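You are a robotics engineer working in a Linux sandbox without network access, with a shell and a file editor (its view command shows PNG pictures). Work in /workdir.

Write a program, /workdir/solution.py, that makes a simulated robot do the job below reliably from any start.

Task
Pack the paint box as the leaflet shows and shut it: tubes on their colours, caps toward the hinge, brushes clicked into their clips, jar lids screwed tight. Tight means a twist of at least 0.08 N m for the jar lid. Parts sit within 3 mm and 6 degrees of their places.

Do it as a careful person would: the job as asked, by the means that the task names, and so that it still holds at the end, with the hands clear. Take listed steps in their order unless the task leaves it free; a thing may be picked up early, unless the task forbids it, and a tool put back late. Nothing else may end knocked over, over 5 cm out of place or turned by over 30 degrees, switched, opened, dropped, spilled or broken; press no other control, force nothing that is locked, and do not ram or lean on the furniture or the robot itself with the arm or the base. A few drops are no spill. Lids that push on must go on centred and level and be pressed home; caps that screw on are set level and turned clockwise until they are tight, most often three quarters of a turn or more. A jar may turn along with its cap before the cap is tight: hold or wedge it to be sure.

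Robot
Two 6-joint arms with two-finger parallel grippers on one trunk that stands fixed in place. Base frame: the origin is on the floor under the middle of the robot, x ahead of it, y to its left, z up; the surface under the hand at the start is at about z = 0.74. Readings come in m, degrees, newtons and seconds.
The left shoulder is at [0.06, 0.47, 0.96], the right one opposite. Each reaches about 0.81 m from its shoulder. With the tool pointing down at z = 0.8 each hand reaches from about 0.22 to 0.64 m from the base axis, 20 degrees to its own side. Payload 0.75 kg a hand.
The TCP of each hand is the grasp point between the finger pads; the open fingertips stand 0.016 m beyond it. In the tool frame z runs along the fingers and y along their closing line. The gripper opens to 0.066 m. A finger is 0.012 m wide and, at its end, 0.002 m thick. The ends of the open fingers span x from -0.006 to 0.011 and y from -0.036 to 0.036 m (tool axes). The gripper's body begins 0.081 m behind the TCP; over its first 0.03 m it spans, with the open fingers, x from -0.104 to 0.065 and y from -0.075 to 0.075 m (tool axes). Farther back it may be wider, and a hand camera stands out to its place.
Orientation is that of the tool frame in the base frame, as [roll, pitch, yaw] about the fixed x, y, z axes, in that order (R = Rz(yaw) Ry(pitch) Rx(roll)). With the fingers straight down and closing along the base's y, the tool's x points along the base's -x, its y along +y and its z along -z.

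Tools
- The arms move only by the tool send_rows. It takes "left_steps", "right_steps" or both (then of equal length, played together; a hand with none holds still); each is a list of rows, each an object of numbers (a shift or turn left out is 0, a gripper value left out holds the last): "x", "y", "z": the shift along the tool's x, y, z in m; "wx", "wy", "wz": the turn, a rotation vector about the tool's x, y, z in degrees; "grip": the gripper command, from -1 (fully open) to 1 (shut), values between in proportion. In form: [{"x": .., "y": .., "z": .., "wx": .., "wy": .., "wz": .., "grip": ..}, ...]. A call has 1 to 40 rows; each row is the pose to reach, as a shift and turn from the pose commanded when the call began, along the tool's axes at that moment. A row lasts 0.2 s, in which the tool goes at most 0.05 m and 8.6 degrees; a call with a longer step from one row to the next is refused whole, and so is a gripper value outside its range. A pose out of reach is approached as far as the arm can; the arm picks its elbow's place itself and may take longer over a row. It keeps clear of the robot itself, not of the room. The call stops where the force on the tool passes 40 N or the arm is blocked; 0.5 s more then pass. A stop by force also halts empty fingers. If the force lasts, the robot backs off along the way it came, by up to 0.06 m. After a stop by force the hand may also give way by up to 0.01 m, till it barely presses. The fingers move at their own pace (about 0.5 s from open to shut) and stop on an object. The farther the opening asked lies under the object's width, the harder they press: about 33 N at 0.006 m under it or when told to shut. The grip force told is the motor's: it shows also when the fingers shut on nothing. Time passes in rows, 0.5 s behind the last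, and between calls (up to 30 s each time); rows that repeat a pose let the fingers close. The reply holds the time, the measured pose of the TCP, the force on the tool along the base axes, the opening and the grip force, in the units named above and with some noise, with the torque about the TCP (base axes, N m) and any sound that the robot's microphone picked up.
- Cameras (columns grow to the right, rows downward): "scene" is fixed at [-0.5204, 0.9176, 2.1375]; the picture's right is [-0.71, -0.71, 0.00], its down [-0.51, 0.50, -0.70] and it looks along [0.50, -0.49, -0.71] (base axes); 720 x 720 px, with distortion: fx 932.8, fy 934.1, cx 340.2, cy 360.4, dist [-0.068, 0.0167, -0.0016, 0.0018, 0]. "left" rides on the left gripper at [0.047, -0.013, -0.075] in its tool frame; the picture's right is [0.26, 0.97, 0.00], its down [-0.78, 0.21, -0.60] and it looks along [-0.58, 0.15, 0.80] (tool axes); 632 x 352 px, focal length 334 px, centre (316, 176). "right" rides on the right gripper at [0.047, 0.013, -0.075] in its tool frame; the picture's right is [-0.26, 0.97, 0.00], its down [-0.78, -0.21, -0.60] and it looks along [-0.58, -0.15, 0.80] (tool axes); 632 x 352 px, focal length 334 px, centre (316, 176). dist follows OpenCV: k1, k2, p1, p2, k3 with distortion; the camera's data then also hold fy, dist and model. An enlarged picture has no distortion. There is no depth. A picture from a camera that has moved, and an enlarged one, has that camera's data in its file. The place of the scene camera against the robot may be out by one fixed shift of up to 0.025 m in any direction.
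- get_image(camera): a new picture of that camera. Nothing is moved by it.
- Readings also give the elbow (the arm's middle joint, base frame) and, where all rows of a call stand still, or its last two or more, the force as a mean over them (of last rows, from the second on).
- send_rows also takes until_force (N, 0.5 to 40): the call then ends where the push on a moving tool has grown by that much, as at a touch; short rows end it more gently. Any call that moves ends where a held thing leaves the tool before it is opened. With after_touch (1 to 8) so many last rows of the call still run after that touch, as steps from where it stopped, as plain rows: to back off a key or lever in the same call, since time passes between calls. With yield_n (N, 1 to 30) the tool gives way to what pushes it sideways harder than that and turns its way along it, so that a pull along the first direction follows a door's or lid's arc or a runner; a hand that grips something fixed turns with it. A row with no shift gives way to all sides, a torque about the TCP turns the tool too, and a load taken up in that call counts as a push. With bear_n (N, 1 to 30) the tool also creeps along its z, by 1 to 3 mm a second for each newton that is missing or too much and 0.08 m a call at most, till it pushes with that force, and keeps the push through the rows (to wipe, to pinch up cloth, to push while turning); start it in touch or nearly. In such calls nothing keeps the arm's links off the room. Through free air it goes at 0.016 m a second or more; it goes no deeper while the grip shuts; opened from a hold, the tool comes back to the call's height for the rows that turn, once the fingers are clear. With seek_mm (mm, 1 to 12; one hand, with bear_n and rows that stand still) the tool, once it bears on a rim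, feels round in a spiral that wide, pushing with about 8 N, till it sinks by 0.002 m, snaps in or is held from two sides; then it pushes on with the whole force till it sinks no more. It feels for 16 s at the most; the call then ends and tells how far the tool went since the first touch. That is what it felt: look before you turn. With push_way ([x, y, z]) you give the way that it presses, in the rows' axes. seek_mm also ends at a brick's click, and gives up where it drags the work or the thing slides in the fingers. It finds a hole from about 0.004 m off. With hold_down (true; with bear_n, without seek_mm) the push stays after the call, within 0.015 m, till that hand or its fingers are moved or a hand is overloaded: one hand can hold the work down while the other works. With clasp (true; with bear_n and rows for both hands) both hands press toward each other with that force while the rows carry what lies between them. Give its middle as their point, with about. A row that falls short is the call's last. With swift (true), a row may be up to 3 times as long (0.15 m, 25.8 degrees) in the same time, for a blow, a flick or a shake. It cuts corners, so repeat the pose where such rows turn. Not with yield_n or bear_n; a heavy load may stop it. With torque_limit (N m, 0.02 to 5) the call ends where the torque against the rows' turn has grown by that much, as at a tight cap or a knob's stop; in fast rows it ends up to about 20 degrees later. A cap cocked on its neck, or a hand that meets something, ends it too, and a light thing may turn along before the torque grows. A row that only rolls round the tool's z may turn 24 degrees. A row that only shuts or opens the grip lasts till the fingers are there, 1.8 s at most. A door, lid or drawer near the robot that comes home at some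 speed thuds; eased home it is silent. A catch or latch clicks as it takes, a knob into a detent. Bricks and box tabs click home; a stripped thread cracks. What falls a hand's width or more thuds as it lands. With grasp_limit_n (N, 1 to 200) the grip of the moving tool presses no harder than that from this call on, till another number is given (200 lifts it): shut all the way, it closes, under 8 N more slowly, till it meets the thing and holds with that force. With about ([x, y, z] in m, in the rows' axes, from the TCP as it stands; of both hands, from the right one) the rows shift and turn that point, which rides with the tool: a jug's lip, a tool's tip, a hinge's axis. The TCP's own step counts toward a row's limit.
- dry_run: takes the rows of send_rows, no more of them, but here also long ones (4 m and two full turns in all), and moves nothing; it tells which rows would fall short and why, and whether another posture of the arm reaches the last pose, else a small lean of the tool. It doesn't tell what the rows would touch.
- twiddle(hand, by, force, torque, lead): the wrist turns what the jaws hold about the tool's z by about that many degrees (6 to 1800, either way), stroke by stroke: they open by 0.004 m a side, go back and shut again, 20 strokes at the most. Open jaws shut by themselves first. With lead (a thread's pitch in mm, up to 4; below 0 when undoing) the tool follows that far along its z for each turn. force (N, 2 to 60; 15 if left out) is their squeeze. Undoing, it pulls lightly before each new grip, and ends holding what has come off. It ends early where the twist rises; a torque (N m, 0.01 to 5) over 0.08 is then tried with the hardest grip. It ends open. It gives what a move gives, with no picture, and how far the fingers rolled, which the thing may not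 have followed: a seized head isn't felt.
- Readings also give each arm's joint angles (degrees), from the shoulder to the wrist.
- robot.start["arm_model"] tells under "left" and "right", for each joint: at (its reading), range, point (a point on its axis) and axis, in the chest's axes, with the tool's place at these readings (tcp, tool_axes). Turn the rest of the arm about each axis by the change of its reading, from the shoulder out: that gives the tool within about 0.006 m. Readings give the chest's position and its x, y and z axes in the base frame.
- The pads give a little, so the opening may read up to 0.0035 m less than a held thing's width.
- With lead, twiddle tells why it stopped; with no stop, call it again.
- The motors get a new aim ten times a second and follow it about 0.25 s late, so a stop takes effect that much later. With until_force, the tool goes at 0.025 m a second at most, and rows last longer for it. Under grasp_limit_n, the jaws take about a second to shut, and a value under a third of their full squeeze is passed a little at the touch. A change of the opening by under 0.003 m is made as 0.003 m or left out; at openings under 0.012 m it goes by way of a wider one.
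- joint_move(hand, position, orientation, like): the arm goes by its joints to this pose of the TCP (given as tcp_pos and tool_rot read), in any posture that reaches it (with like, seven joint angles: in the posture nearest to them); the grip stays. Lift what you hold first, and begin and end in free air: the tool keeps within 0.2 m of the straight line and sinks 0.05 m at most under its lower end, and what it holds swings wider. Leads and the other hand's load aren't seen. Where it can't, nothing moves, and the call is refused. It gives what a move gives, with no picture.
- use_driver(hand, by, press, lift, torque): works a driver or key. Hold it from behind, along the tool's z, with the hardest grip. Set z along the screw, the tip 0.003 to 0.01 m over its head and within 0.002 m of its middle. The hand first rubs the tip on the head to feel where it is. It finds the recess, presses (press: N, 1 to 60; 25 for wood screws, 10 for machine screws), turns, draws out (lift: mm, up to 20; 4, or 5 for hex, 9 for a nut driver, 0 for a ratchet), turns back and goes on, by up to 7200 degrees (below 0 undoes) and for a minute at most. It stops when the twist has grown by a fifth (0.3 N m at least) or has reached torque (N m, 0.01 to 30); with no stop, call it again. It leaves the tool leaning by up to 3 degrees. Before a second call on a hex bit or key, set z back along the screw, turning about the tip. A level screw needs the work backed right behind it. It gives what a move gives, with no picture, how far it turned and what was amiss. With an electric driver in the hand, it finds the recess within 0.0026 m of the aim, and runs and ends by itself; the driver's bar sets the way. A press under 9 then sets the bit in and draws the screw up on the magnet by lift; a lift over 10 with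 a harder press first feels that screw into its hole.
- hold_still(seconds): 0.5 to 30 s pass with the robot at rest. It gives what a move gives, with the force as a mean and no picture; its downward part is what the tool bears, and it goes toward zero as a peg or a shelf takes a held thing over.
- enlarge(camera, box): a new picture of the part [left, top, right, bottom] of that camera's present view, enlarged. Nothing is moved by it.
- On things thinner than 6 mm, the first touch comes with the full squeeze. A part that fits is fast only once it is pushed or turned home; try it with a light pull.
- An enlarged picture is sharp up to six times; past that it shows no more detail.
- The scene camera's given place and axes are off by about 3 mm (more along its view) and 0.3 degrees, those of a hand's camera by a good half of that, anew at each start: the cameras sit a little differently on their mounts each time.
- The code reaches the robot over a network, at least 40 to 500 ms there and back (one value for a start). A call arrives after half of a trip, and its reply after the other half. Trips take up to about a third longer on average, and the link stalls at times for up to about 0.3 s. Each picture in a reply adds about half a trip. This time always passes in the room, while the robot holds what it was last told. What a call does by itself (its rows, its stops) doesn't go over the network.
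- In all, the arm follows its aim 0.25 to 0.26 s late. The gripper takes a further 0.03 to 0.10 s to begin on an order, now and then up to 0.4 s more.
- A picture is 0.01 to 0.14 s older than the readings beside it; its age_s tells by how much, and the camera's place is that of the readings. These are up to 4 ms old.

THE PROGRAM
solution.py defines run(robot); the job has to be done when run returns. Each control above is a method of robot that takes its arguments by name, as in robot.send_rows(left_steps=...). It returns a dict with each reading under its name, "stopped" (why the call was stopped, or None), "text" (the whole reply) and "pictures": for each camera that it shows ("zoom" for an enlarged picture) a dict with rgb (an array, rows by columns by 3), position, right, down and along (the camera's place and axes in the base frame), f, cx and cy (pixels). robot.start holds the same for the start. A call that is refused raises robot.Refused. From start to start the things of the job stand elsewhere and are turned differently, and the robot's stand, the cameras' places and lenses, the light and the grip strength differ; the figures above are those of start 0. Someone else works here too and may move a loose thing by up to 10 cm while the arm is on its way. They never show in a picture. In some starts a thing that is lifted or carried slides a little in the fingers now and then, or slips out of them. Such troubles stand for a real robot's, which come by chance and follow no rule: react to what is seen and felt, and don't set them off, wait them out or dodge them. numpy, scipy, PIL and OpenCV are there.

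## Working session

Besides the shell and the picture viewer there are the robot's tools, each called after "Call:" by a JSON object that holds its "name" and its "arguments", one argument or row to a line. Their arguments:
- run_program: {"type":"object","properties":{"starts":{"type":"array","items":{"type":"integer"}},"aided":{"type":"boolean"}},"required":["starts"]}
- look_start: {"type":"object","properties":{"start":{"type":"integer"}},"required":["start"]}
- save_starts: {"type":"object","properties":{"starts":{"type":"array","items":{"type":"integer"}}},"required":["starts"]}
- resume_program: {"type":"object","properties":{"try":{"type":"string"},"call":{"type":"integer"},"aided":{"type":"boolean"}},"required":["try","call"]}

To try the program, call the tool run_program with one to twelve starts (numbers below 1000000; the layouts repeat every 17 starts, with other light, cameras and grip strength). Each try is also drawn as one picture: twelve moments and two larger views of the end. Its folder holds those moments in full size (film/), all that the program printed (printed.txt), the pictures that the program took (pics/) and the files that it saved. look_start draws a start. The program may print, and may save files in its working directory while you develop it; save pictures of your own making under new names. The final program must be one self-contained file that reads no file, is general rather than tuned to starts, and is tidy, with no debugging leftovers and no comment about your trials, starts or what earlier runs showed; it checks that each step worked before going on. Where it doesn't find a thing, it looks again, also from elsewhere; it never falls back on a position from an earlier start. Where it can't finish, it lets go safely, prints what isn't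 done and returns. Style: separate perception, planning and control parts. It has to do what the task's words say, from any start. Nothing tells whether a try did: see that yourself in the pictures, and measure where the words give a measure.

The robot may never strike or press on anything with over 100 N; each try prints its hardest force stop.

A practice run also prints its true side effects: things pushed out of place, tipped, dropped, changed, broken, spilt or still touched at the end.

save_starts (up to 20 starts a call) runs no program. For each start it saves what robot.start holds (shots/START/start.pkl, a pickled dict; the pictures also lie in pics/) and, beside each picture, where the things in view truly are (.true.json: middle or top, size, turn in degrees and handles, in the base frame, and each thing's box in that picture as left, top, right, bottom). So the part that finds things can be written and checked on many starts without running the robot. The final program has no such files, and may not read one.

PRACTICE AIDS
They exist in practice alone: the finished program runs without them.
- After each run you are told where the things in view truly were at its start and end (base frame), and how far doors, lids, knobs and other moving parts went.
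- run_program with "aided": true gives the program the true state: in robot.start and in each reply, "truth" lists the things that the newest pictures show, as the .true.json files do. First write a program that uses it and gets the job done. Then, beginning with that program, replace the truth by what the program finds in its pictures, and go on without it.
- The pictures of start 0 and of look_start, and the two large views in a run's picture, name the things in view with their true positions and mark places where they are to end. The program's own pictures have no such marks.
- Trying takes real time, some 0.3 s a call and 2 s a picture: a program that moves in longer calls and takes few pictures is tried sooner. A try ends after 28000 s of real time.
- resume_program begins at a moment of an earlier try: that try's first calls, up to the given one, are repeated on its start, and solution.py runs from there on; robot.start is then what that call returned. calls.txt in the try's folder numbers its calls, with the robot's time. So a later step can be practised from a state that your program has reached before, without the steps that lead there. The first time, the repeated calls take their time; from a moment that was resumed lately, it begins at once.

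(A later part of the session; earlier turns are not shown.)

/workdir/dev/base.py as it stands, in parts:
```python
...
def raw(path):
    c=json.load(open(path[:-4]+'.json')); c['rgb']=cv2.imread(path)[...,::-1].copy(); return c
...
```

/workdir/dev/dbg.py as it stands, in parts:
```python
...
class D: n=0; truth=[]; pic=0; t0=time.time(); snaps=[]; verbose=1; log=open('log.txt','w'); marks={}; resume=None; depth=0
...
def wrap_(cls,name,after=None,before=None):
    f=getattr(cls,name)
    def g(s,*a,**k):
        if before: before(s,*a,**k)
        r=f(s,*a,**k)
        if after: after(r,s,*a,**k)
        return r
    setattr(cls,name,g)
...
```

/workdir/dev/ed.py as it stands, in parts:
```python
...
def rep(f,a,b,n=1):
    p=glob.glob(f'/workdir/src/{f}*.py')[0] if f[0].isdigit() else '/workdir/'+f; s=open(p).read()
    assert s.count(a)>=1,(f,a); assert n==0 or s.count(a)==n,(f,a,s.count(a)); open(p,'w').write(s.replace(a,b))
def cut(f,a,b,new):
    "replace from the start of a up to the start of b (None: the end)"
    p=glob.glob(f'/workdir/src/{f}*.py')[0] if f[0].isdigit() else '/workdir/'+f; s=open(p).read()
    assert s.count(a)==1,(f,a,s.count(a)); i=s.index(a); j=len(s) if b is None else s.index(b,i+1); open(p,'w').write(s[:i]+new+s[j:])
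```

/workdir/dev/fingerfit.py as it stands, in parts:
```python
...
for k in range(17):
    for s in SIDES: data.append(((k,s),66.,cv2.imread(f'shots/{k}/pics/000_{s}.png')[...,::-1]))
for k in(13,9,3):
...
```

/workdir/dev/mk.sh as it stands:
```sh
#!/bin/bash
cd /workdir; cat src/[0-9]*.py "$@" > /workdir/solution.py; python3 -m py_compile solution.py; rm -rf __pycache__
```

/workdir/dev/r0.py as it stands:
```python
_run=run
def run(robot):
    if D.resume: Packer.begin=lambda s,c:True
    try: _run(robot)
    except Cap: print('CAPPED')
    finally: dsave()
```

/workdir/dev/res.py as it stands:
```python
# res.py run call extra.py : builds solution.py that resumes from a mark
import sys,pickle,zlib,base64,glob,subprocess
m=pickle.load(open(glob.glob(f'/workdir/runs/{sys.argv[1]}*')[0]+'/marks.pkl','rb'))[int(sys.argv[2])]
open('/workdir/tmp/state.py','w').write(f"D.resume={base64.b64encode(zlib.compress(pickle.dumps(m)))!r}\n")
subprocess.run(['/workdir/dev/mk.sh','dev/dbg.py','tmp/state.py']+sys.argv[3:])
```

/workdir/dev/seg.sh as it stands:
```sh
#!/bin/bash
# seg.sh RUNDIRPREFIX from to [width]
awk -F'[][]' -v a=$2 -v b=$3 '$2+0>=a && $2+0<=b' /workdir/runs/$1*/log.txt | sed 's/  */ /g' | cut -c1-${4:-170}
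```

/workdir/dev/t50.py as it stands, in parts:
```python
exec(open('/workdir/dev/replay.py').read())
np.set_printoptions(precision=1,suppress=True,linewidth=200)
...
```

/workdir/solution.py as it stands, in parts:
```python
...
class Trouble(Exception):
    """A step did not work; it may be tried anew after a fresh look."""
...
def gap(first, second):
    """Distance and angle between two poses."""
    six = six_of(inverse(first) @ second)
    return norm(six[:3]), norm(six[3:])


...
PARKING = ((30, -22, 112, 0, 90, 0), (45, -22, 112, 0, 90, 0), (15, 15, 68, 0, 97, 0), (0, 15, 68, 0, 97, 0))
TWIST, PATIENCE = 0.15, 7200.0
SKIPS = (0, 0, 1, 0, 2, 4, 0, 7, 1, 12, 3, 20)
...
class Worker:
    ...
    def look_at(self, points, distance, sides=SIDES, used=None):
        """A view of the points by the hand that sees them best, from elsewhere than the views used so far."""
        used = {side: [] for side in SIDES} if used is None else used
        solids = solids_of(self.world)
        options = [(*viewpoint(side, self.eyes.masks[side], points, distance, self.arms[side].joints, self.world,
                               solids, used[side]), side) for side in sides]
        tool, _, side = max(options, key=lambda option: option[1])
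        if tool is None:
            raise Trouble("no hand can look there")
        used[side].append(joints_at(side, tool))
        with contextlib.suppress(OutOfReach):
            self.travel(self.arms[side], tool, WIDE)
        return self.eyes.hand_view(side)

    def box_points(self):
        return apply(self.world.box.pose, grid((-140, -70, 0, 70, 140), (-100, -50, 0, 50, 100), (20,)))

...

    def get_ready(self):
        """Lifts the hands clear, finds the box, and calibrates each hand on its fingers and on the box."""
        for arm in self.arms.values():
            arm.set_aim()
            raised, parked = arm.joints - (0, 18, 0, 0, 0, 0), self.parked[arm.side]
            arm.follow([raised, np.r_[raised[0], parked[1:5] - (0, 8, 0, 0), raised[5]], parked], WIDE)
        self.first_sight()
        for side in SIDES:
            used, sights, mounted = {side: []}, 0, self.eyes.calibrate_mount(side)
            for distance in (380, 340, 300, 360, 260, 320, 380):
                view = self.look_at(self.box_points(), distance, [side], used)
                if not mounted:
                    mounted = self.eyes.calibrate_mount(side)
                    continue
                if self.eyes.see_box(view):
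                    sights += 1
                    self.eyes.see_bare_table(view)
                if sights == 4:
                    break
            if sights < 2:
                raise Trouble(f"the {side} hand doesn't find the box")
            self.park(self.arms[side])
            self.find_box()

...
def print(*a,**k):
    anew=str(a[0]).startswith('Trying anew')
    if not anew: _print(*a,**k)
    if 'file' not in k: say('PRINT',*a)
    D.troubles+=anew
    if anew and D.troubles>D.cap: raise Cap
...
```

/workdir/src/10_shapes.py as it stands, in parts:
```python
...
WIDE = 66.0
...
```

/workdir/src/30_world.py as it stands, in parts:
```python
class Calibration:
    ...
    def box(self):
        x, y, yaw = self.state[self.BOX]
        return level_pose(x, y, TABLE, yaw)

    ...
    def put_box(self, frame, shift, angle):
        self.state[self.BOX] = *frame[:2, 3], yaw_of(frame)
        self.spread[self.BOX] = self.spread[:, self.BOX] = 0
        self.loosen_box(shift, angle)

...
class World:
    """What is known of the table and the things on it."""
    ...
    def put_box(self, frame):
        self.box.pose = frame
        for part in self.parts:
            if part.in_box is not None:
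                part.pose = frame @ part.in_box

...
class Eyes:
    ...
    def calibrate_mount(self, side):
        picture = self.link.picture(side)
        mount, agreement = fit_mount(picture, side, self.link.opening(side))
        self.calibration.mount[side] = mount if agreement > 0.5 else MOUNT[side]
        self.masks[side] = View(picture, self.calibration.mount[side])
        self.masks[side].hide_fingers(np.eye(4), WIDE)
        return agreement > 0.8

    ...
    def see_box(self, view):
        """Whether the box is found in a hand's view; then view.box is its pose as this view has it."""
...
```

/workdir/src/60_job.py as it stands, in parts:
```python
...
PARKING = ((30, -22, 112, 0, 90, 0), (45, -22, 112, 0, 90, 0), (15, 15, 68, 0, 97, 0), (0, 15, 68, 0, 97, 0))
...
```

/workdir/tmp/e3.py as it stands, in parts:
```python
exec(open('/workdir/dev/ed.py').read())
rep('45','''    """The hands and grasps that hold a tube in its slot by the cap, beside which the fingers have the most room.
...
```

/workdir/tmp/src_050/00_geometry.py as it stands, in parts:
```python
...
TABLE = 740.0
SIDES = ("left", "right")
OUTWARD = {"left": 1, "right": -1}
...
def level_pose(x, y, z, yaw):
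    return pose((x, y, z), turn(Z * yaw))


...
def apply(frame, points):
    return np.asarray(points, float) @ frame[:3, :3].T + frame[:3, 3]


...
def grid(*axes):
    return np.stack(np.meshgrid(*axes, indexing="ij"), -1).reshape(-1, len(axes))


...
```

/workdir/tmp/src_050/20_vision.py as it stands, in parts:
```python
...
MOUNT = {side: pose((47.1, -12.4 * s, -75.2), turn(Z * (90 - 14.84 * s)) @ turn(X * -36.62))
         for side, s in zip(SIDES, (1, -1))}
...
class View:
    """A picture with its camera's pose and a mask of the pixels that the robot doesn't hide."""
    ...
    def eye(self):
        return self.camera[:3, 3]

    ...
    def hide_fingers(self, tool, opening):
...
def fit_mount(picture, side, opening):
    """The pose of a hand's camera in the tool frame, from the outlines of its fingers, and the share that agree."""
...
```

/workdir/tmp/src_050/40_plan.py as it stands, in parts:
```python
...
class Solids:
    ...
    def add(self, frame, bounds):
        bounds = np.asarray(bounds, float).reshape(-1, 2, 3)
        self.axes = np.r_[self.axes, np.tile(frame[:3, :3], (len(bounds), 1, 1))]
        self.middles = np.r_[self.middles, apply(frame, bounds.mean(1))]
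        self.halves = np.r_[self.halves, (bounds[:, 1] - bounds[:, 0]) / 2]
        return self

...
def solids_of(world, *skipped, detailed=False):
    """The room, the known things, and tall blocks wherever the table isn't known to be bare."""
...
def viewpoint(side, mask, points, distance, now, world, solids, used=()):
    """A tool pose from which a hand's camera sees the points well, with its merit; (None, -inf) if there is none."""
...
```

Call:
{"name": "resume_program", "arguments": {
  "try": "050_start77",
  "call": 189,
  "aided": true
}}

```text
start 77: the program ran to its end; ended at 845 s after 266 calls; force stops 0; side effects: none; picture: runs/054_start77/film.png
truly, at the start (base frame, m): paint box middle [0.544, 0.07, 0.758], turned 87.0 degrees; white paint tube middle [0.653, 0.32, 0.749], turned 78.0 degrees; yellow paint tube middle [0.374, 0.274, 0.749], turned 82.0 degrees; orange paint tube middle [0.536, 0.319, 0.749], turned 125.0 degrees; red paint tube middle [0.55, 0.517, 0.749], turned -119.0 degrees; purple paint tube middle [0.367, 0.511, 0.749], turned 135.0 degrees; blue paint tube middle [0.372, 0.356, 0.749], turned 96.0 degrees; green paint tube middle [0.506, 0.427, 0.749], turned 96.0 degrees; wax jar middle [0.324, -0.18, 0.758], turned 148.0 degrees; wax jar middle [0.59, -0.365, 0.758], turned 107.0 degrees; tack tin middle [0.368, -0.316, 0.759], turned 117.0 degrees; red paint brush middle [0.492, -0.252, 0.756], turned -8.0 degrees; blue paint brush middle [0.502, -0.186, 0.756], turned -8.0 degrees; black paint brush middle [0.497, -0.219, 0.757], turned -8.0 degrees; jar lid middle [0.348, -0.248, 0.745], turned 91.0 degrees; jar lid middle [0.363, -0.397, 0.745], turned 45.0 degrees
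truly, at the end (base frame, m): paint box middle [0.382, 0.045, 0.758], turned -88.0 degrees; white paint tube middle [0.338, 0.169, 0.757], turned -88.0 degrees; yellow paint tube middle [0.34, 0.135, 0.757], turned -88.0 degrees; orange paint tube middle [0.34, 0.104, 0.757], turned -88.0 degrees; red paint tube middle [0.341, 0.07, 0.757], turned -89.0 degrees; purple paint tube middle [0.343, 0.037, 0.757], turned -88.0 degrees; blue paint tube middle [0.342, 0.005, 0.757], turned -88.0 degrees; green paint tube middle [0.344, -0.029, 0.757], turned -89.0 degrees; wax jar middle [0.324, -0.18, 0.758], turned 148.0 degrees; wax jar middle [0.59, -0.365, 0.758], turned 107.0 degrees; tack tin middle [0.368, -0.316, 0.759], turned 117.0 degrees; red paint brush middle [0.418, 0.073, 0.765], turned -88.0 degrees; blue paint brush middle [0.502, -0.186, 0.756], turned -8.0 degrees; black paint brush middle [0.497, -0.219, 0.757], turned -8.0 degrees; jar lid middle [0.348, -0.248, 0.745], turned 91.0 degrees; jar lid middle [0.363, -0.397, 0.745], turned 45.0 degrees
CAPPED
calls 455 pics 76 real 308 cpu 67 sim 845.0
```

```bash
cd /workdir; dev/seg.sh 054_start77 0 999 150 | grep "centring\|felt\|packed\|PRINT\|grip 0.0 -> 1[0-5]\|righting" | head -80
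```

```text
[192] centring white tube left [-0.2 -0. -1. ] [ 1.6 2.4 -0.5 0. ] tilt 0
[201] felt [-0.7 0.7 0.3]
[202] grip 0.0 -> 12.2
[209] packed white tube True (array([-0.7, -0.1, -0. , 0.7]), 0) true [-0.5 0.5 -0.5 1. ] tilt 0
[240] packed yellow tube False (array([ 0.7, 0.3, -0. , 0.8]), 0) true [ 1.6 0.2 -0.5 0. ] tilt 0
[242] packed yellow tube True (array([ 0.3, 0.5, -0. , 0.4]), 0) true [ 1.6 0.2 -0.5 0. ] tilt 0
[271] packed orange tube False (array([-1. , -0.3, -0. , -0. ]), 0) true [-0.4 0.1 -0.5 0. ] tilt 0
[273] packed orange tube True (array([-1. , 0. , -0. , -0.7]), 0) true [-0.4 0.1 -0.5 0. ] tilt 0
[303] packed red tube False (array([-1.4, -0.5, -0. , -1.4]), 0) true [-0.4 -0. -0.5 -1. ] tilt 0
[305] packed red tube True (array([-1.4, -0.7, -0. , -1.5]), 0) true [-0.4 -0. -0.5 -1. ] tilt 0
[336] packed purple tube False (array([-1. , -0. , -0. , -1.1]), 0) true [-0.4 0.8 -0.5 0. ] tilt 0
[338] packed purple tube True (array([-1.1, -0.1, -0. , -0.7]), 0) true [-0.4 0.8 -0.5 0. ] tilt 0
[365] packed blue tube False (array([-1.3, -1.2, -0. , -0.6]), 0) true [-0.4 -0.3 -0.5 0. ] tilt 0
[367] packed blue tube True (array([-1.4, -0.9, -0. , -0.6]), 0) true [-0.4 -0.3 -0.5 0. ] tilt 0
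[399] packed green tube False (array([-0.5, -0.2, -0. , -0.7]), 0) true [-0.4 -0.5 -0.5 -1. ] tilt 0
[401] packed green tube True (array([-0.6, 0. , -0. , -0.6]), 0) true [-0.4 -0.5 -0.5 -1. ] tilt 0
[455] packed red brush True (array([-0., 0., -0., 0.]), 0) true [0.3 0.2 0.5 0. ] tilt 0
[455] PRINT CAPPED
[455] PRINT calls 455 pics 76 real 308 cpu 67 sim 845.0
```

```bash
cd /workdir; cat > dev/short.py <<'EOF'
D.tmax=420
_is=in_seat; _done=set()
def in_seat(t): return _is(t) and (t.kind!='tube' or t.colour in _done)
wrap_(Packer,'centre',before=lambda s,t,*a:_done.add(t.colour))
EOF
python3 dev/res.py 050_start77 189 dev/short.py dev/r0.py
```

```text
(no output)
```

Call:
{"name": "resume_program", "arguments": {
  "try": "050_start77",
  "call": 189,
  "aided": true
}}

```text
start 77: the program ran to its end; ended at 804 s after 247 calls; force stops 0; side effects: none; picture: runs/055_start77/film.png
truly, at the start (base frame, m): paint box middle [0.544, 0.07, 0.758], turned 87.0 degrees; white paint tube middle [0.653, 0.32, 0.749], turned 78.0 degrees; yellow paint tube middle [0.374, 0.274, 0.749], turned 82.0 degrees; orange paint tube middle [0.536, 0.319, 0.749], turned 125.0 degrees; red paint tube middle [0.55, 0.517, 0.749], turned -119.0 degrees; purple paint tube middle [0.367, 0.511, 0.749], turned 135.0 degrees; blue paint tube middle [0.372, 0.356, 0.749], turned 96.0 degrees; green paint tube middle [0.506, 0.427, 0.749], turned 96.0 degrees; wax jar middle [0.324, -0.18, 0.758], turned 148.0 degrees; wax jar middle [0.59, -0.365, 0.758], turned 107.0 degrees; tack tin middle [0.368, -0.316, 0.759], turned 117.0 degrees; red paint brush middle [0.492, -0.252, 0.756], turned -8.0 degrees; blue paint brush middle [0.502, -0.186,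 0.756], turned -8.0 degrees; black paint brush middle [0.497, -0.219, 0.757], turned -8.0 degrees; jar lid middle [0.348, -0.248, 0.745], turned 91.0 degrees; jar lid middle [0.363, -0.397, 0.745], turned 45.0 degrees
truly, at the end (base frame, m): paint box middle [0.382, 0.045, 0.758], turned -88.0 degrees; white paint tube middle [0.339, 0.169, 0.757], turned -88.0 degrees; yellow paint tube middle [0.34, 0.137, 0.757], turned -89.0 degrees; orange paint tube middle [0.341, 0.103, 0.757], turned -87.0 degrees; red paint tube middle [0.341, 0.069, 0.757], turned -88.0 degrees; purple paint tube middle [0.343, 0.036, 0.757], turned -87.0 degrees; blue paint tube middle [0.372, 0.356, 0.749], turned 96.0 degrees; green paint tube middle [0.506, 0.427, 0.749], turned 96.0 degrees; wax jar middle [0.324, -0.18, 0.758], turned 148.0 degrees; wax jar middle [0.59, -0.365, 0.758], turned 107.0 degrees; tack tin middle [0.368, -0.316, 0.759], turned 117.0 degrees; red paint brush middle [0.492, -0.252, 0.756], turned -8.0 degrees; blue paint brush middle [0.502, -0.186, 0.756], turned -8.0 degrees; black paint brush middle [0.497, -0.219, 0.757], turned -8.0 degrees; jar lid middle [0.348, -0.248, 0.745], turned 91.0 degrees; jar lid middle [0.363, -0.397, 0.745], turned 45.0 degrees
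CAPPED
calls 436 pics 65 real 280 cpu 63 sim 803.5
```

```bash
cd /workdir; dev/seg.sh 055_start77 0 999 150 | grep "centring\|felt\|packed\|PRINT\|grip 0.0 -> 1[0-5]\|righting" | head -80
```

```text
[192] centring white tube left [-0.2 -0. -1. ] [ 1.6 2.4 -0.5 0. ] tilt 0
[201] felt [ 0.3 -0.3 0.8]
[202] grip 0.0 -> 12.2
[209] packed white tube True (array([-0.7, 0.6, 0. , 0.3]), 0) true [-0.5 0.5 -0.5 0. ] tilt 0
[237] packed yellow tube False (array([ 0.3, -1.1, -0. , -1.3]), 0) true [ 0.5 -0.7 -0.5 -1. ] tilt 0
[239] centring yellow tube left [-0. 0. -1.] [ 0.5 -0.7 -0.5 -1. ] tilt 0
[246] felt [-0. 0.5 -0.4]
[247] grip 0.0 -> 11.8
[254] packed yellow tube True (array([-0.5, 0.8, -0. , -1. ]), 0) true [-0.4 0.3 -0.5 0. ] tilt 0
[283] packed orange tube False (array([ 0.1, -1.1, -0. , -0.5]), 0) true [-0.5 -0.8 -0.5 0. ] tilt 0
[285] centring orange tube left [-0. 0. -1.] [-0.5 -0.8 -0.5 0. ] tilt 0
[294] felt [ 1.4 -0. -0.1]
[295] grip 0.0 -> 12.2
[302] packed orange tube True (array([-0.4, 0.4, -0. , 1.2]), 0) true [-0.4 1.1 -0.5 1. ] tilt 0
[332] packed red tube False (array([-1.7, -0.1, -0. , -0.6]), 0) true [-0.4 1. -0.5 0. ] tilt 0
[334] centring red tube left [-0.2 0. -1. ] [-0.4 1. -0.5 0. ] tilt 0
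[343] felt [0.9 0.2 1.7]
[344] grip 0.0 -> 12.2
[353] packed red tube False (array([-0., -0., 0., 0.]), 0) true [-2.4 1.1 -0.5 -2. ] tilt 30
[367] felt [ 0.1 -0.9 0.2]
[385] packed red tube True (array([-0.1, -0.4, -0. , 0.2]), 0) true [ 0.6 -0. -0.5 0. ] tilt 0
[418] packed purple tube False (array([-0.1, -1.1, -0. , -0.2]), 0) true [ 0.6 -0.2 -0.5 -1. ] tilt 0
[420] centring purple tube left [ 0.2 -0. -1. ] [ 0.6 -0.2 -0.5 -1. ] tilt 0
[429] felt [1. 0.1 1.1]
[430] grip 0.0 -> 12.2
[436] packed purple tube True (array([-0.3, -0.1, -0. , 0.5]), 0) true [ 0.6 0.8 -0.5 1. ] tilt 0
[436] PRINT CAPPED
[436] PRINT calls 436 pics 65 real 280 cpu 63 sim 803.5
```

```bash
cd /workdir; dev/mk.sh; cat > dev/lint.py <<'EOF'
import ast,re,collections,builtins
s=open('/workdir/solution.py').read(); t=ast.parse(s)
print('lines',s.count('\n'),'long',[i+1 for i,l in enumerate(s.splitlines()) if len(l)>120],'trailing',[i+1 for i,l in enumerate(s.splitlines()) if l!=l.rstrip()])
loads=collections.Counter(n.id for n in ast.walk(t) if isinstance(n,ast.Name) and isinstance(n.ctx,ast.Load))+collections.Counter(n.attr for n in ast.walk(t) if isinstance(n,ast.Attribute) and isinstance(n.ctx,ast.Load))
defs=[n.name for n in ast.walk(t) if isinstance(n,(ast.FunctionDef,ast.ClassDef))]+[(a.asname or a.name) for n in ast.walk(t) if isinstance(n,(ast.Import,ast.ImportFrom)) for a in n.names]
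top=[x.id for n in t.body if isinstance(n,ast.Assign) for x in ast.walk(n) if isinstance(x,ast.Name) and isinstance(x.ctx,ast.Store)]
attrs=[n.attr for n in ast.walk(t) if isinstance(n,ast.Attribute) and isinstance(n.ctx,ast.Store)]
print('unused',[d for d in set(defs+top+attrs) if not loads[d] and not d.startswith('__')])
stored=set(defs)|{n.id for n in ast.walk(t) if isinstance(n,ast.Name) and isinstance(n.ctx,ast.Store)}|{a.arg for a in ast.walk(t) if isinstance(a,ast.arg)}|{h.name for h in ast.walk(t) if isinstance(h,ast.ExceptHandler)}
print('undefined',{n.id for n in ast.walk(t) if isinstance(n,ast.Name) and n.id not in stored and not hasattr(builtins,n.id)})
for f in ast.walk(t):
    if isinstance(f,ast.FunctionDef):
        st={n.id for n in ast.walk(f) if isinstance(n,ast.Name) and isinstance(n.ctx,ast.Store)}|{a.arg for a in f.args.args}; ld={n.id for n in ast.walk(f) if isinstance(n,ast.Name) and isinstance(n.ctx,ast.Load)}
        u=st-ld-{'_','self'}
        if u: print(' local unused',f.name,u)
print('files',re.findall(r'\bopen\(|pickle|imwrite|truth|\bD\.',s))
EOF
python3 dev/lint.py; head -30 solution.py; rm -rf tmp/src_056; cp -r src tmp/src_056
```

```text
lines 3091 long [] trailing []
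unused []
undefined set()
files []
"""Packs the paint box as its leaflet shows and shuts it.

Lengths are in millimetres and angles in degrees; a pose is a 4 x 4 matrix in the base frame.
The file has five parts: geometry and shapes, perception, planning, control, and the job.
"""
import collections
import contextlib
import copy
import dataclasses
import functools
import heapq
import itertools
import math
import re
from dataclasses import dataclass

import cv2
import numpy as np
from scipy import ndimage
from scipy.spatial import ConvexHull
from scipy.spatial.transform import Rotation

# ======================================================================================
# Geometry
# ======================================================================================

X, Y, Z = np.eye(3)
DOWN = np.diag([-1.0, 1.0, -1.0])
TABLE = 740.0
SIDES = ("left", "right")
```

Call:
{"name": "run_program", "arguments": {
  "starts": [85,86,87,88,89,90,91,92,93,94,95,96]
}}

```text
start 85: the simulator could not run this start; take another

start 86: the simulator could not run this start; take another

start 87: the simulator could not run this start; take another

start 88: the simulator could not run this start; take another

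start 89: the simulator could not run this start; take another

start 90: the program ran to its end; ended at 114 s after 46 calls; force stops 0; side effects: none; picture: runs/056_start90/film.png
truly, at the start (base frame, m): paint box middle [0.577, 0.017, 0.758], turned 1.0 degrees; white paint tube middle [0.412, 0.216, 0.749], turned 100.0 degrees; yellow paint tube middle [0.282, 0.181, 0.749], turned 171.0 degrees; orange paint tube middle [0.572, 0.386, 0.749], turned 87.0 degrees; red paint tube middle [0.369, 0.29, 0.749], turned -59.0 degrees; purple paint tube middle [0.481, 0.502, 0.749], turned 37.0 degrees; blue paint tube middle [0.573, 0.249, 0.749], turned -110.0 degrees; green paint tube middle [0.373, 0.39, 0.749], turned -52.0 degrees; wax jar middle [0.353, -0.377, 0.758], turned 18.0 degrees; wax jar middle [0.514, -0.483, 0.758], turned 159.0 degrees; tack tin middle [0.539, -0.358, 0.759], turned 46.0 degrees; red paint brush middle [0.369, -0.254, 0.756], turned -6.0 degrees; blue paint brush middle [0.376, -0.187, 0.756], turned -6.0 degrees; black paint brush middle [0.373, -0.221, 0.757], turned -6.0 degrees; jar lid middle [0.44, -0.521, 0.745], turned 172.0 degrees; jar lid middle [0.519, -0.285, 0.745], turned -13.0 degrees
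truly, at the end (base frame, m): paint box middle [0.577, 0.017, 0.758], turned 1.0 degrees; white paint tube middle [0.412, 0.216, 0.749], turned 100.0 degrees; yellow paint tube middle [0.282, 0.181, 0.749], turned 171.0 degrees; orange paint tube middle [0.572, 0.386, 0.749], turned 87.0 degrees; red paint tube middle [0.369, 0.29, 0.749], turned -59.0 degrees; purple paint tube middle [0.481, 0.502, 0.749], turned 37.0 degrees; blue paint tube middle [0.573, 0.249, 0.749], turned -110.0 degrees; green paint tube middle [0.373, 0.39, 0.749], turned -52.0 degrees; wax jar middle [0.353, -0.377, 0.758], turned 18.0 degrees; wax jar middle [0.514, -0.483, 0.758], turned 159.0 degrees; tack tin middle [0.539, -0.358, 0.759], turned 46.0 degrees; red paint brush middle [0.369, -0.254, 0.756], turned -6.0 degrees; blue paint brush middle [0.376, -0.187, 0.756], turned -6.0 degrees; black paint brush middle [0.373, -0.221, 0.757], turned -6.0 degrees; jar lid middle [0.44, -0.521, 0.745], turned 172.0 degrees; jar lid middle [0.519, -0.285, 0.745], turned -13.0 degrees
Trying anew: no hand can look there.
Trying anew: no hand can look there.
Trying anew: no hand can look there.
Not done: the box was not found, so nothing is packed.

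start 91: the simulator could not run this start; take another

start 92: the simulator could not run this start; take another

start 93: the simulator could not run this start; take another

start 94: the simulator could not run this start; take another

start 95: the simulator could not run this start; take another

start 96: the simulator could not run this start; take another
```

```bash
cd /workdir; ls -d runs/056*; ls runs/056_start90 runs/056_start90/pics | head -50; cat runs/056_start90/calls.txt | cut -c1-120; df -h /workdir /tmp | cat; free -m; du -sh runs; ps aux --sort=-%cpu | head -5 | cut -c1-150
```

```text
runs/056_start85
runs/056_start86
runs/056_start87
runs/056_start88
runs/056_start89
runs/056_start90
runs/056_start91
runs/056_start92
runs/056_start93
runs/056_start94
runs/056_start95
runs/056_start96
runs/056_start90:
calls.txt
film
film.png
pics
printed.txt
solution.py

runs/056_start90/pics:
000_left.json
000_left.png
000_right.json
000_right.png
000_scene.json
000_scene.png
007_zoom.json
007_zoom.png
008_left.json
008_left.png
011_left.json
011_left.png
012_left.json
012_left.png
015_left.json
015_left.png
016_left.json
016_left.png
019_zoom.json
019_zoom.png
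027_zoom.json
027_zoom.png
028_left.json
028_left.png
031_left.json
031_left.png
032_left.json
032_left.png
035_left.json
035_left.png
036_left.json
036_left.png
039_zoom.json
039_zoom.png
047_zoom.json
047_zoom.png
048_left.json
048_left.png
051_left.json
051_left.png
052_left.json
1 1.1 s joint_move
2 8.7 s send_rows
3 9.8 s joint_move
4 18.4 s send_rows
5 18.8 s enlarge
6 23.4 s get_image
7 27.8 s send_rows
8 28.1 s get_image
9 28.6 s get_image
10 36.6 s send_rows
11 37.0 s get_image
12 37.5 s get_image
13 38.9 s joint_move
14 40.0 s joint_move
15 40.3 s enlarge
16 41.7 s joint_move
17 50.1 s send_rows
18 51.2 s joint_move
19 55.5 s send_rows
20 55.8 s enlarge
21 56.4 s get_image
22 60.8 s send_rows
23 61.1 s get_image
24 61.7 s get_image
25 69.7 s send_rows
26 70.0 s get_image
27 70.5 s get_image
28 72.0 s joint_move
29 73.0 s joint_move
30 73.4 s enlarge
31 74.7 s joint_move
32 83.2 s send_rows
33 84.2 s joint_move
34 88.3 s send_rows
35 88.6 s enlarge
36 89.3 s get_image
37 93.7 s send_rows
38 94.0 s get_image
39 94.5 s get_image
40 102.5 s send_rows
41 102.9 s get_image
42 103.4 s get_image
43 104.8 s joint_move
44 105.9 s joint_move
45 106.2 s enlarge
46 113.9 s send_rows
Filesystem      Size  Used Avail Use% Mounted on
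/dev/vda        252G   10G   72G  13% /
/dev/vda        252G   10G   72G  13% /
               total        used        free      shared  buff/cache   available
Mem:            3984         339        3686          13         165        3645
Swap:              0           0           0
8.5G	runs
USER       PID %CPU %MEM    VSZ   RSS TTY      STAT START   TIME COMMAND
root         1  0.3  0.3  69012 16088 ?        S<Ll Dec30   7:41 /process_api --firecracker-init --addr 0.0.0.0:2024 --max-ws-buffer-size 32768 --bloc
root        43  0.0  0.0      0     0 ?        SN   Dec30   0:21 [khugepaged]
root        15  0.0  0.0      0     0 ?        I    Dec30   0:07 [rcu_preempt]
```

View /workdir/runs/056_start90/film.png

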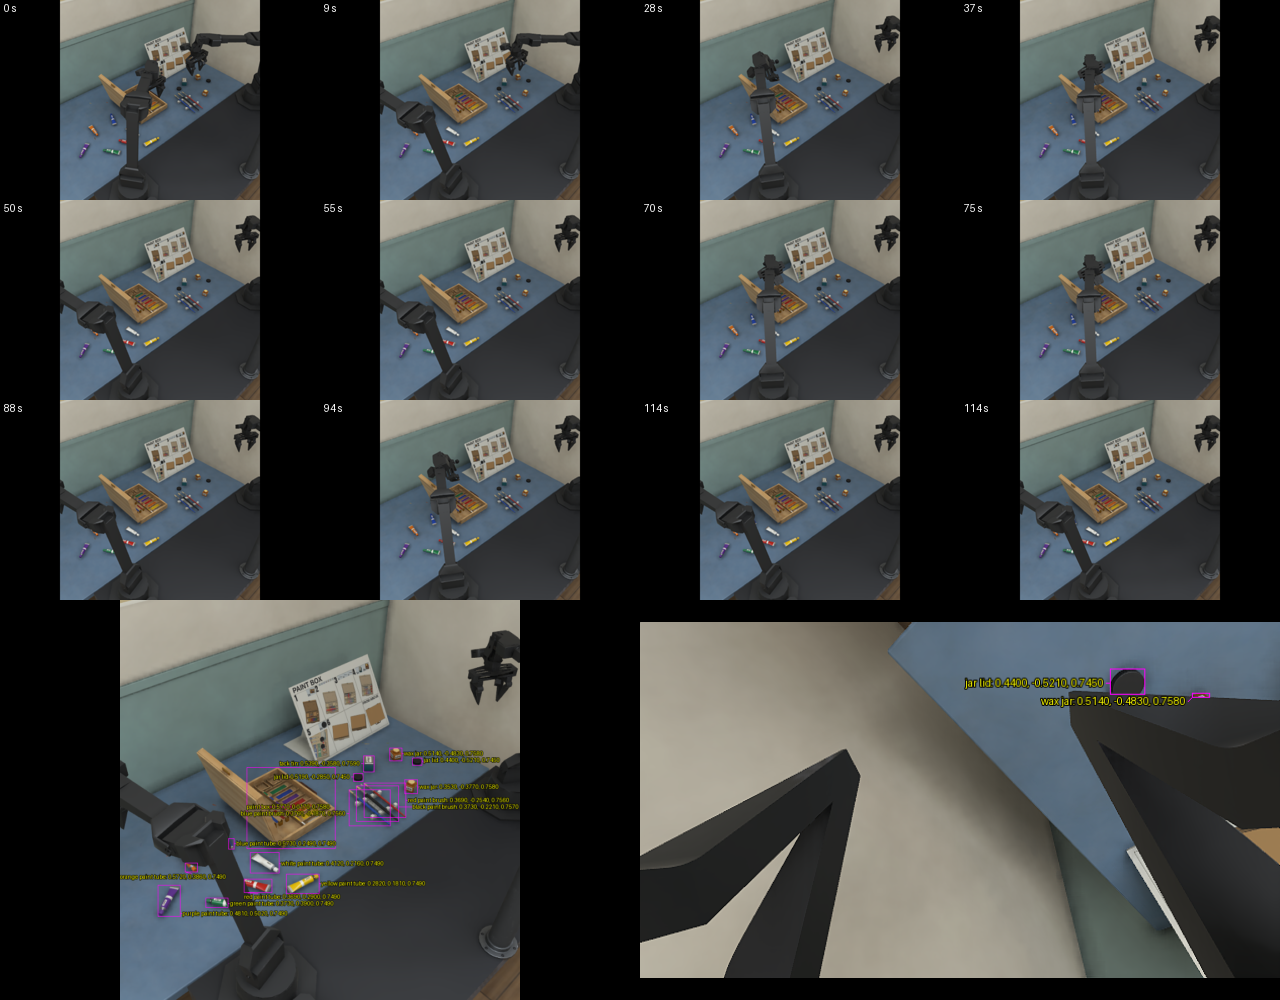

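```bash
cd /workdir; grep -n "def calibrate_mount" -A26 src/30_world.py; grep -n "^def viewpoint" -A34 src/40_plan.py; grep -n "def hand_view" -A14 src/30_world.py; grep -n "^def fit_fingers\|^def finger_mask\|^def .*mount" -A30 src/2*.py src/30_world.py | cut -d- -f3- | head -70; cat dev/base.py | head -20; cat runs/056_start85/* 2>/dev/null | head -c 300 | head -3
```

```text
280:    def calibrate_mount(self, side):
281-        picture = self.link.picture(side)
282-        mount, agreement = fit_mount(picture, side, self.link.opening(side))
283-        self.calibration.mount[side] = mount if agreement > 0.5 else MOUNT[side]
284-        self.masks[side] = View(picture, self.calibration.mount[side])
285-        self.masks[side].hide_fingers(np.eye(4), WIDE)
286-        return agreement > 0.8
287-
288-    def hand_view(self, side):
289-        tool = self.calibration.tool(side, self.link.joints(side))
290-        view = View(self.link.picture(side), tool @ self.calibration.mount[side])
291-        view.side, view.tool = side, tool
292-        view.hide_fingers(tool, self.link.opening(side))
293-        view.hide_balls(self.robot_balls(SIDES[side == "left"]))
294-        view.balance(self.world)
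295-        return view
296-
297-    def scene_view(self, middle, radius):
298-        """An enlarged picture, from the fixed camera, of the table round a place."""
299-        overview = self.overview()
300-        ring = np.array([turn(Z * angle) @ (radius, 0, z) for angle, z in grid(range(0, 360, 45), (0, 150))])
301-        pixels = overview.project(ring + (*middle[:2], TABLE))
302-        size = min(np.ptp(pixels, axis=0).max(), overview.size.min())
303-        corner = np.clip((pixels.min(0) + pixels.max(0) - size) / 2, 0, overview.size - size)
304-        picture = self.link.enlarged("scene", np.r_[corner, corner + size])
305-        view = View(picture, shifted(camera_of(picture), self.scene_shift))
306-        for side in SIDES:
112:def viewpoint(side, mask, points, distance, now, world, solids, used=()):
113-    """A tool pose from which a hand's camera sees the points well, with its merit; (None, -inf) if there is none."""
114-    middle, hand = points.mean(0), hand_balls(WIDE)
115-    view, mount = copy.copy(mask), mask.camera
116-    sight = unit(np.array([0.0, -0.25, 1.0]))
117-    aim = pose(rotation=turn(unit(np.cross(sight, Z)) * angle_between(sight, Z)))
118-    home = math.degrees(math.atan2(*(SHOULDER[side] - middle)[1::-1]))
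119-    slants = [(0, 0)] + [(tilt, home + off) for tilt in (15, 30, 45) for off in (-100, -50, 0, 50, 100)]
120-    cover, options = [body for body in world.bodies() if body[0] is COVER], []
121-    for (tilt, heading), roll, far in itertools.product(slants, range(0, 360, 30), (distance, 0.85 * distance)):
122-        axes = turn(Z * heading) @ turn(Y * tilt) @ turn(Z * roll) @ DOWN
123-        view.camera = pose(middle - axes[:, 2] * far, axes) @ aim
124-        tool = view.camera @ inverse(mount)
125-        joints = joints_at(side, tool)
126-        if joint_room(joints) < 4:
127-            continue
128-        shown = view.shows(points) & (cast_into(view.eye, unit(points - view.eye), cover)[3] < 0)
129-        merit = shown.mean() - 0.12 * (tilt / 45) ** 2 - 0.0012 * joint_cost(now, joints)
130-        for other in used:
131-            merit -= 0.5 * math.exp(-(joint_cost(other, joints) + 0.2 * abs(other[5] - joints[5])) / 35)
132-        options.append((merit, tool, joints))
133-    for merit, tool, joints in sorted(options, key=lambda option: -option[0]):
134-        if solids.clearance(arm_balls(side, joints, hand)) >= 25:
135-            return tool, merit
136-    return None, -math.inf
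288:    def hand_view(self, side):
289-        tool = self.calibration.tool(side, self.link.joints(side))
290-        view = View(self.link.picture(side), tool @ self.calibration.mount[side])
291-        view.side, view.tool = side, tool
292-        view.hide_fingers(tool, self.link.opening(side))
293-        view.hide_balls(self.robot_balls(SIDES[side == "left"]))
294-        view.balance(self.world)
295-        return view
296-
297-    def scene_view(self, middle, radius):
298-        """An enlarged picture, from the fixed camera, of the table round a place."""
299-        overview = self.overview()
300-        ring = np.array([turn(Z * angle) @ (radius, 0, z) for angle, z in grid(range(0, 360, 45), (0, 150))])
301-        pixels = overview.project(ring + (*middle[:2], TABLE))
302-        size = min(np.ptp(pixels, axis=0).max(), overview.size.min())
src/20_vision.py:263:def fit_mount(picture, side, opening):
    """The pose of a hand's camera in the tool frame, from the outlines of its fingers, and the share that agree."""
    view = View(picture, MOUNT[side])
    points, ways, spans = [], [], ((0.06, 0.42), (0.05, 0.7), (0.25, 0.75))
    for s, ((start, end), span) in itertools.product((1, -1), zip(FINGER_LINES, spans)):
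        shares = np.linspace(*span, 20 if span[0] < 0.2 else 8)[:, None]
        points.append((start + shares * (end - start) + Y * opening / 2) * (1, s, 1))
        run = np.diff(view.project(points[-1][[0, -1]]), axis=0)[0]
        way = unit(run[::-1] * (-1, 1))
        inside = view.project(np.array([0, s * (opening / 2 + 7), -8]))
        ways.append(np.tile(way * np.sign(way @ (view.project(points[-1][0]) - inside)), (len(shares), 1)))
    points, ways, frame = np.concatenate(points), np.concatenate(ways), np.eye(4)
    view.rgb, brighter = np.minimum(view.rgb, 130), np.tile((0.577, 0.577, 0.577, 0, 0), (len(points), 1))
    for reach in (24, 16, 9, 5, 3):
        pixels = view.project(apply(frame, points))
        offsets, profiles = edge_profiles(view, pixels, ways, brighter, reach)
        behind = view.rgb[view.index(pixels[:, None] + ways[:, None] * (offsets[:, None] - 4))].mean(2)
        offsets, strength = strongest(offsets, profiles * (behind < 85), reach)
        found = pixels + ways * offsets[:, None]
        for _ in range(5):
            miss = ((found - view.project(apply(frame, points))) * ways).sum(1)
            rates = edge_rates(view, frame, points, ways)[:, :3]
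            weighted = rates.T * (strength > 4) / (1 + (miss / (0.2 * reach)) ** 2)
            pull = weighted @ miss - 0.3 * frame[:3, 3]
            frame = shifted(frame, np.linalg.solve(weighted @ rates + 0.3 * np.eye(3), pull))
    return inverse(frame) @ MOUNT[side], float(np.mean((np.abs(miss) < 0.8) & (strength > 4)))
import glob,json,pickle,sys,time,os
sys.path.insert(0,'/workdir/dev')
from mont import mont
def use(*names):
    for n in names:
        f=glob.glob(f'/workdir/src/{n}*.py')[0]; exec(compile(open(f).read(),f,'exec'),globals())
def raw(path):
    c=json.load(open(path[:-4]+'.json')); c['rgb']=cv2.imread(path)[...,::-1].copy(); return c
def campose(c): return pose(np.array(c['position'])*1e3,Rotation.from_matrix(np.c_[c['right'],c['down'],c['along']]).as_matrix())
def toolof(st,s): return pose(np.array(st[s+'_tcp_pos'])*1e3,Rotation.from_euler('xyz',st[s+'_tool_rot'],degrees=True).as_matrix())
use('00')
np.set_printoptions(precision=2,suppress=True,linewidth=170)
def shape_of(name):
    w=name.split()
    if w[-1]=='tube': return SH.setdefault(name,None) or SH.__setitem__(name,tube_shape(w[0])) or SH[name]
    if w[-1]=='brush': return SH.setdefault(name,None) or SH.__setitem__(name,brush_shape(w[0])) or SH[name]
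    return {'wax jar':JAR,'tack tin':TIN,'jar lid':LID,'paint box':BOX}[name]
SH={}
def tpose(t):
    T=level_pose(*np.array(t['centre'])*1e3,t['yaw']); return T@pose((0,10.7,-18)) if t['name']=='paint box' else T
"""Packs the paint box as its leaflet shows and shuts it.

Lengths are in millimetres and angles in degrees; a pose is a 4 x 4 matrix in the base frame.
```

```bash
cd /workdir; python3 -c "
import cv2,numpy as np
d='runs/056_start90/pics/'
cv2.imwrite('tmp/a.png',np.hstack([cv2.imread(d+f) for f in ('008_left.png','012_left.png','016_left.png')]))"
```

```text
(no output)
```

View /workdir/tmp/a.png

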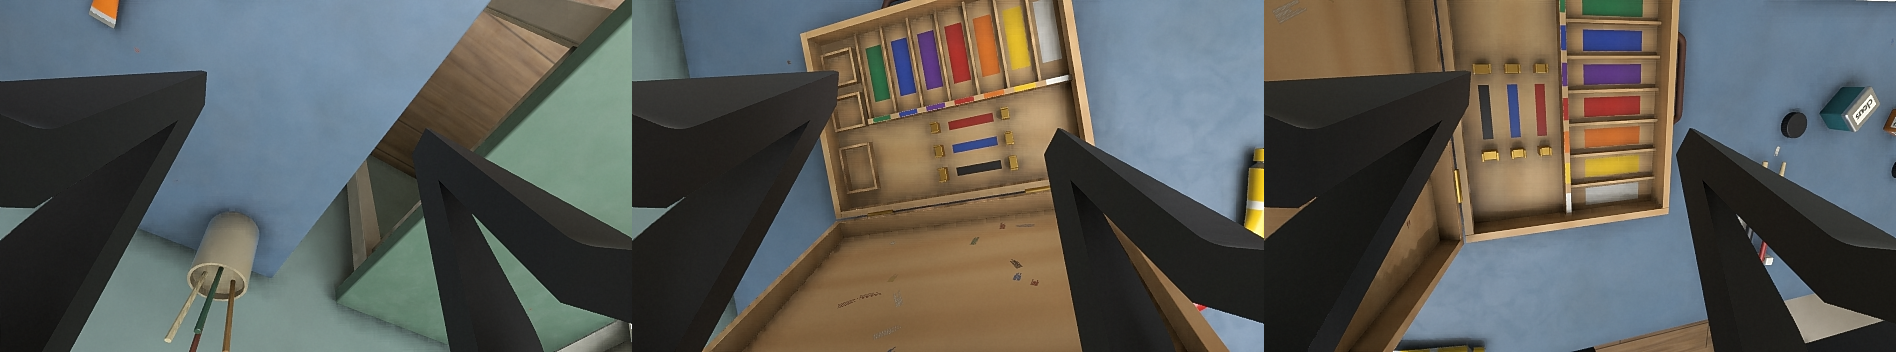

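```bash
cd /workdir; cat > dev/t51.py <<'EOF'
exec(open('/workdir/dev/replay.py').read())
d='/workdir/runs/056_start90/pics/'
for f in ('000_left','008_left','011_left','012_left','015_left','016_left','000_right'):
    s=f[4:]; m,a=fit_mount(raw(d+f+'.png'),s,66.); print(f,round(a,2),m[:3,3])
w=World(); w.put_box(level_pose(577,27.7,TABLE,1))
pts=apply(w.box.pose, grid((-140, -70, 0, 70, 140), (-100, -50, 0, 50, 100), (20,)))
for s in SIDES:
    mk=View(raw(d+f'000_{s}.png'),MOUNT[s]); mk.hide_fingers(np.eye(4),WIDE)
    print(s,[(far,round(viewpoint(s,mk,pts,far,np.array(PARKING[0],float)*(OUTWARD[s],1,1,1,1,1),w,solids_of(w))[1],2)) for far in (260,300,320,340,360,380,420)])
EOF
timeout 40 python3 dev/t51.py; grep -n "self.masks\b" src/30_world.py | head; sed -n 270,279p src/30_world.py
```

```text
000_left 0.77 [ 47.22 -11.94 -75.01]
008_left 0.67 [ 47.21 -11.94 -75.19]
011_left 0.69 [ 47.19 -11.95 -75.11]
012_left 0.7 [ 47.19 -11.94 -75.09]
015_left 0.77 [ 47.21 -11.94 -74.96]
016_left 0.77 [ 47.21 -11.94 -74.99]
000_right 1.0 [ 46.4   12.45 -75.  ]
left [(260, -inf), (300, -inf), (320, -inf), (340, -inf), (360, -inf), (380, np.float64(0.66)), (420, np.float64(0.74))]
right [(260, -inf), (300, -inf), (320, -inf), (340, -inf), (360, -inf), (380, np.float64(0.61)), (420, np.float64(0.77))]
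264:        self.masks, self.scene_shift = {}, np.zeros(3)
284:        self.masks[side] = View(picture, self.calibration.mount[side])
285:        self.masks[side].hide_fingers(np.eye(4), WIDE)
    def overview(self):
        picture = self.link.start["pictures"]["scene"]
        return View(picture, camera_of(picture))

    def share_hidden(self, side, joints):
        """How much of the table's middle an arm at these joints would hide from the fixed camera."""
        view = self.overview()
        view.hide_balls(whole_arm_balls(side, joints, WIDE))
        return 1 - view.shows(grid(np.arange(260, 700, 30), np.arange(-210, 280, 30), (TABLE, TABLE + 120))).mean()
```

```bash
cd /workdir; cat > tmp/e4.py <<'EOF'
exec(open('/workdir/dev/ed.py').read())
rep('30','''        picture = self.link.picture(side)
        mount, agreement = fit_mount(''','''        """Fits a hand's camera to its fingers, and tells whether the fit is clear or bears out the last one."""
        picture, before = self.link.picture(side), self.calibration.mount[side]
        mount, agreement = fit_mount(''')
rep('30','''        return agreement > 0.8

    def hand_view''','''        return agreement > 0.8 or (agreement > 0.5 and gap(before, mount)[0] < 0.3)

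    def hand_view''')
rep('60','''        """A view of the points by the hand that sees them best, from elsewhere than the views used so far."""''',
'''        """A view of the points by the hand that sees them best, from elsewhere than the views used so far,
        and from farther off if no hand is free to come so close."""''')
cut('60','''        options = [(*viewpoint(side,''','''        used[side].append(''','''        for far in (distance, 400):
            options = [(*viewpoint(side, self.eyes.masks[side], points, far, self.arms[side].joints, self.world,
                                   solids, used[side]), side) for side in sides]
            tool, _, side = max(options, key=lambda option: option[1])
            if tool is not None:
                break
        else:
            raise Trouble("no hand can look there")
''')
cut('60','''            used, sights, mounted =''','''                if self.eyes.see_box(view):
                    sights += 1''','''            self.calibrate_mount(side)
            used, sights = {side: []}, 0
            for distance in (380, 340, 300, 360, 260, 320, 380):
                view = self.look_at(self.box_points(), distance, [side], used)
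''')
rep('60','''    def get_ready(self):''','''    def calibrate_mount(self, side):
        """Calibrates a hand's camera on its fingers, against other backgrounds if they don't show well."""
        used = {side: []}
        for _ in range(3):
            if self.eyes.calibrate_mount(side):
                return
            self.look_at(self.box_points(), 380, [side], used)

    def get_ready(self):''')
EOF
python3 tmp/e4.py && dev/mk.sh && python3 dev/lint.py && cp solution.py tmp/final.py; grep -n "self.mount" src/30_world.py | head -3; grep -n "def get_ready" -A24 solution.py; ls -ld --time-style=full-iso runs/056_start85 runs/056_start90 runs/056_start96 | cut -c25-; ls -l --time-style=full-iso runs/056_start90/calls.txt runs/056_start90/film.png runs/056_start85 | cut -c25-
```

```text
lines 3102 long [] trailing []
unused []
undefined set()
files []
14:        self.mount = dict(MOUNT)
2491:    def get_ready(self):
2492-        """Lifts the hands clear, finds the box, and calibrates each hand on its fingers and on the box."""
2493-        for arm in self.arms.values():
2494-            arm.set_aim()
2495-            raised, parked = arm.joints - (0, 18, 0, 0, 0, 0), self.parked[arm.side]
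2496-            arm.follow([raised, np.r_[raised[0], parked[1:5] - (0, 8, 0, 0), raised[5]], parked], WIDE)
2497-        self.first_sight()
2498-        for side in SIDES:
2499-            self.calibrate_mount(side)
2500-            used, sights = {side: []}, 0
2501-            for distance in (380, 340, 300, 360, 260, 320, 380):
2502-                view = self.look_at(self.box_points(), distance, [side], used)
2503-                if self.eyes.see_box(view):
2504-                    sights += 1
2505-                    self.eyes.see_bare_table(view)
2506-                if sights == 4:
2507-                    break
2508-            if sights < 2:
2509-                raise Trouble(f"the {side} hand doesn't find the box")
2510-            self.park(self.arms[side])
2511-            self.find_box()
2512-
2513-    def survey(self, wanted, views=8):
2514-        """Looks over the table with the fixed camera, then with the hands at what is least seen,
2515-        till the wanted things are found and little is unseen."""
 4096 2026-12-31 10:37:43.017043918 +0000 runs/056_start85
 4096 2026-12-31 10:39:19.077039604 +0000 runs/056_start90
 4096 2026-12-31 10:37:28.901044552 +0000 runs/056_start96
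    915 1970-01-01 00:00:00.000000000 +0000 runs/056_start90/calls.txt
 875297 1970-01-01 00:00:00.000000000 +0000 runs/056_start90/film.png



   4096 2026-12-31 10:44:37.306020997 +0000 pics
      0 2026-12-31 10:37:42.885043924 +0000 printed.txt
 156801 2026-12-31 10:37:42.524898237 +0000 solution.py
```

```bash
cd /workdir; sed 's/^TWIST, PATIENCE = 0.15, 7200.0/TWIST, PATIENCE = 0.15, 520.0/' tmp/final.py > solution.py; diff tmp/final.py solution.py; for s in 85 86 87 88 89 91 92 93 94 95 96; do echo -n "$s:$(ls runs/056_start$s/pics | grep -c png) "; done
```

```text
2389c2389
< TWIST, PATIENCE = 0.15, 7200.0
---
> TWIST, PATIENCE = 0.15, 520.0
85:70 86:65 87:57 88:62 89:57 91:64 92:60 93:81 94:72 95:71 96:56 
```

Call:
{"name": "resume_program", "arguments": {
  "try": "056_start90",
  "call": 0
}}

```text
refused: call: 1 to 46 in that try
```

```bash
cd /workdir; cp tmp/final.py solution.py; grep -n "^TWIST, PATIENCE" solution.py
```

```text
2389:TWIST, PATIENCE = 0.15, 7200.0
```

```bash
cd /workdir; sed 's/^TWIST, PATIENCE = 0.15, 7200.0/TWIST, PATIENCE = 0.15, 520.0/' tmp/final.py > solution.py; cat >> solution.py <<'EOF'


_run = run


def run(robot):
    robot.start["pictures"] = robot.get_image(camera="scene")["pictures"]
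    _run(robot)
EOF
```

```text
(no output)
```

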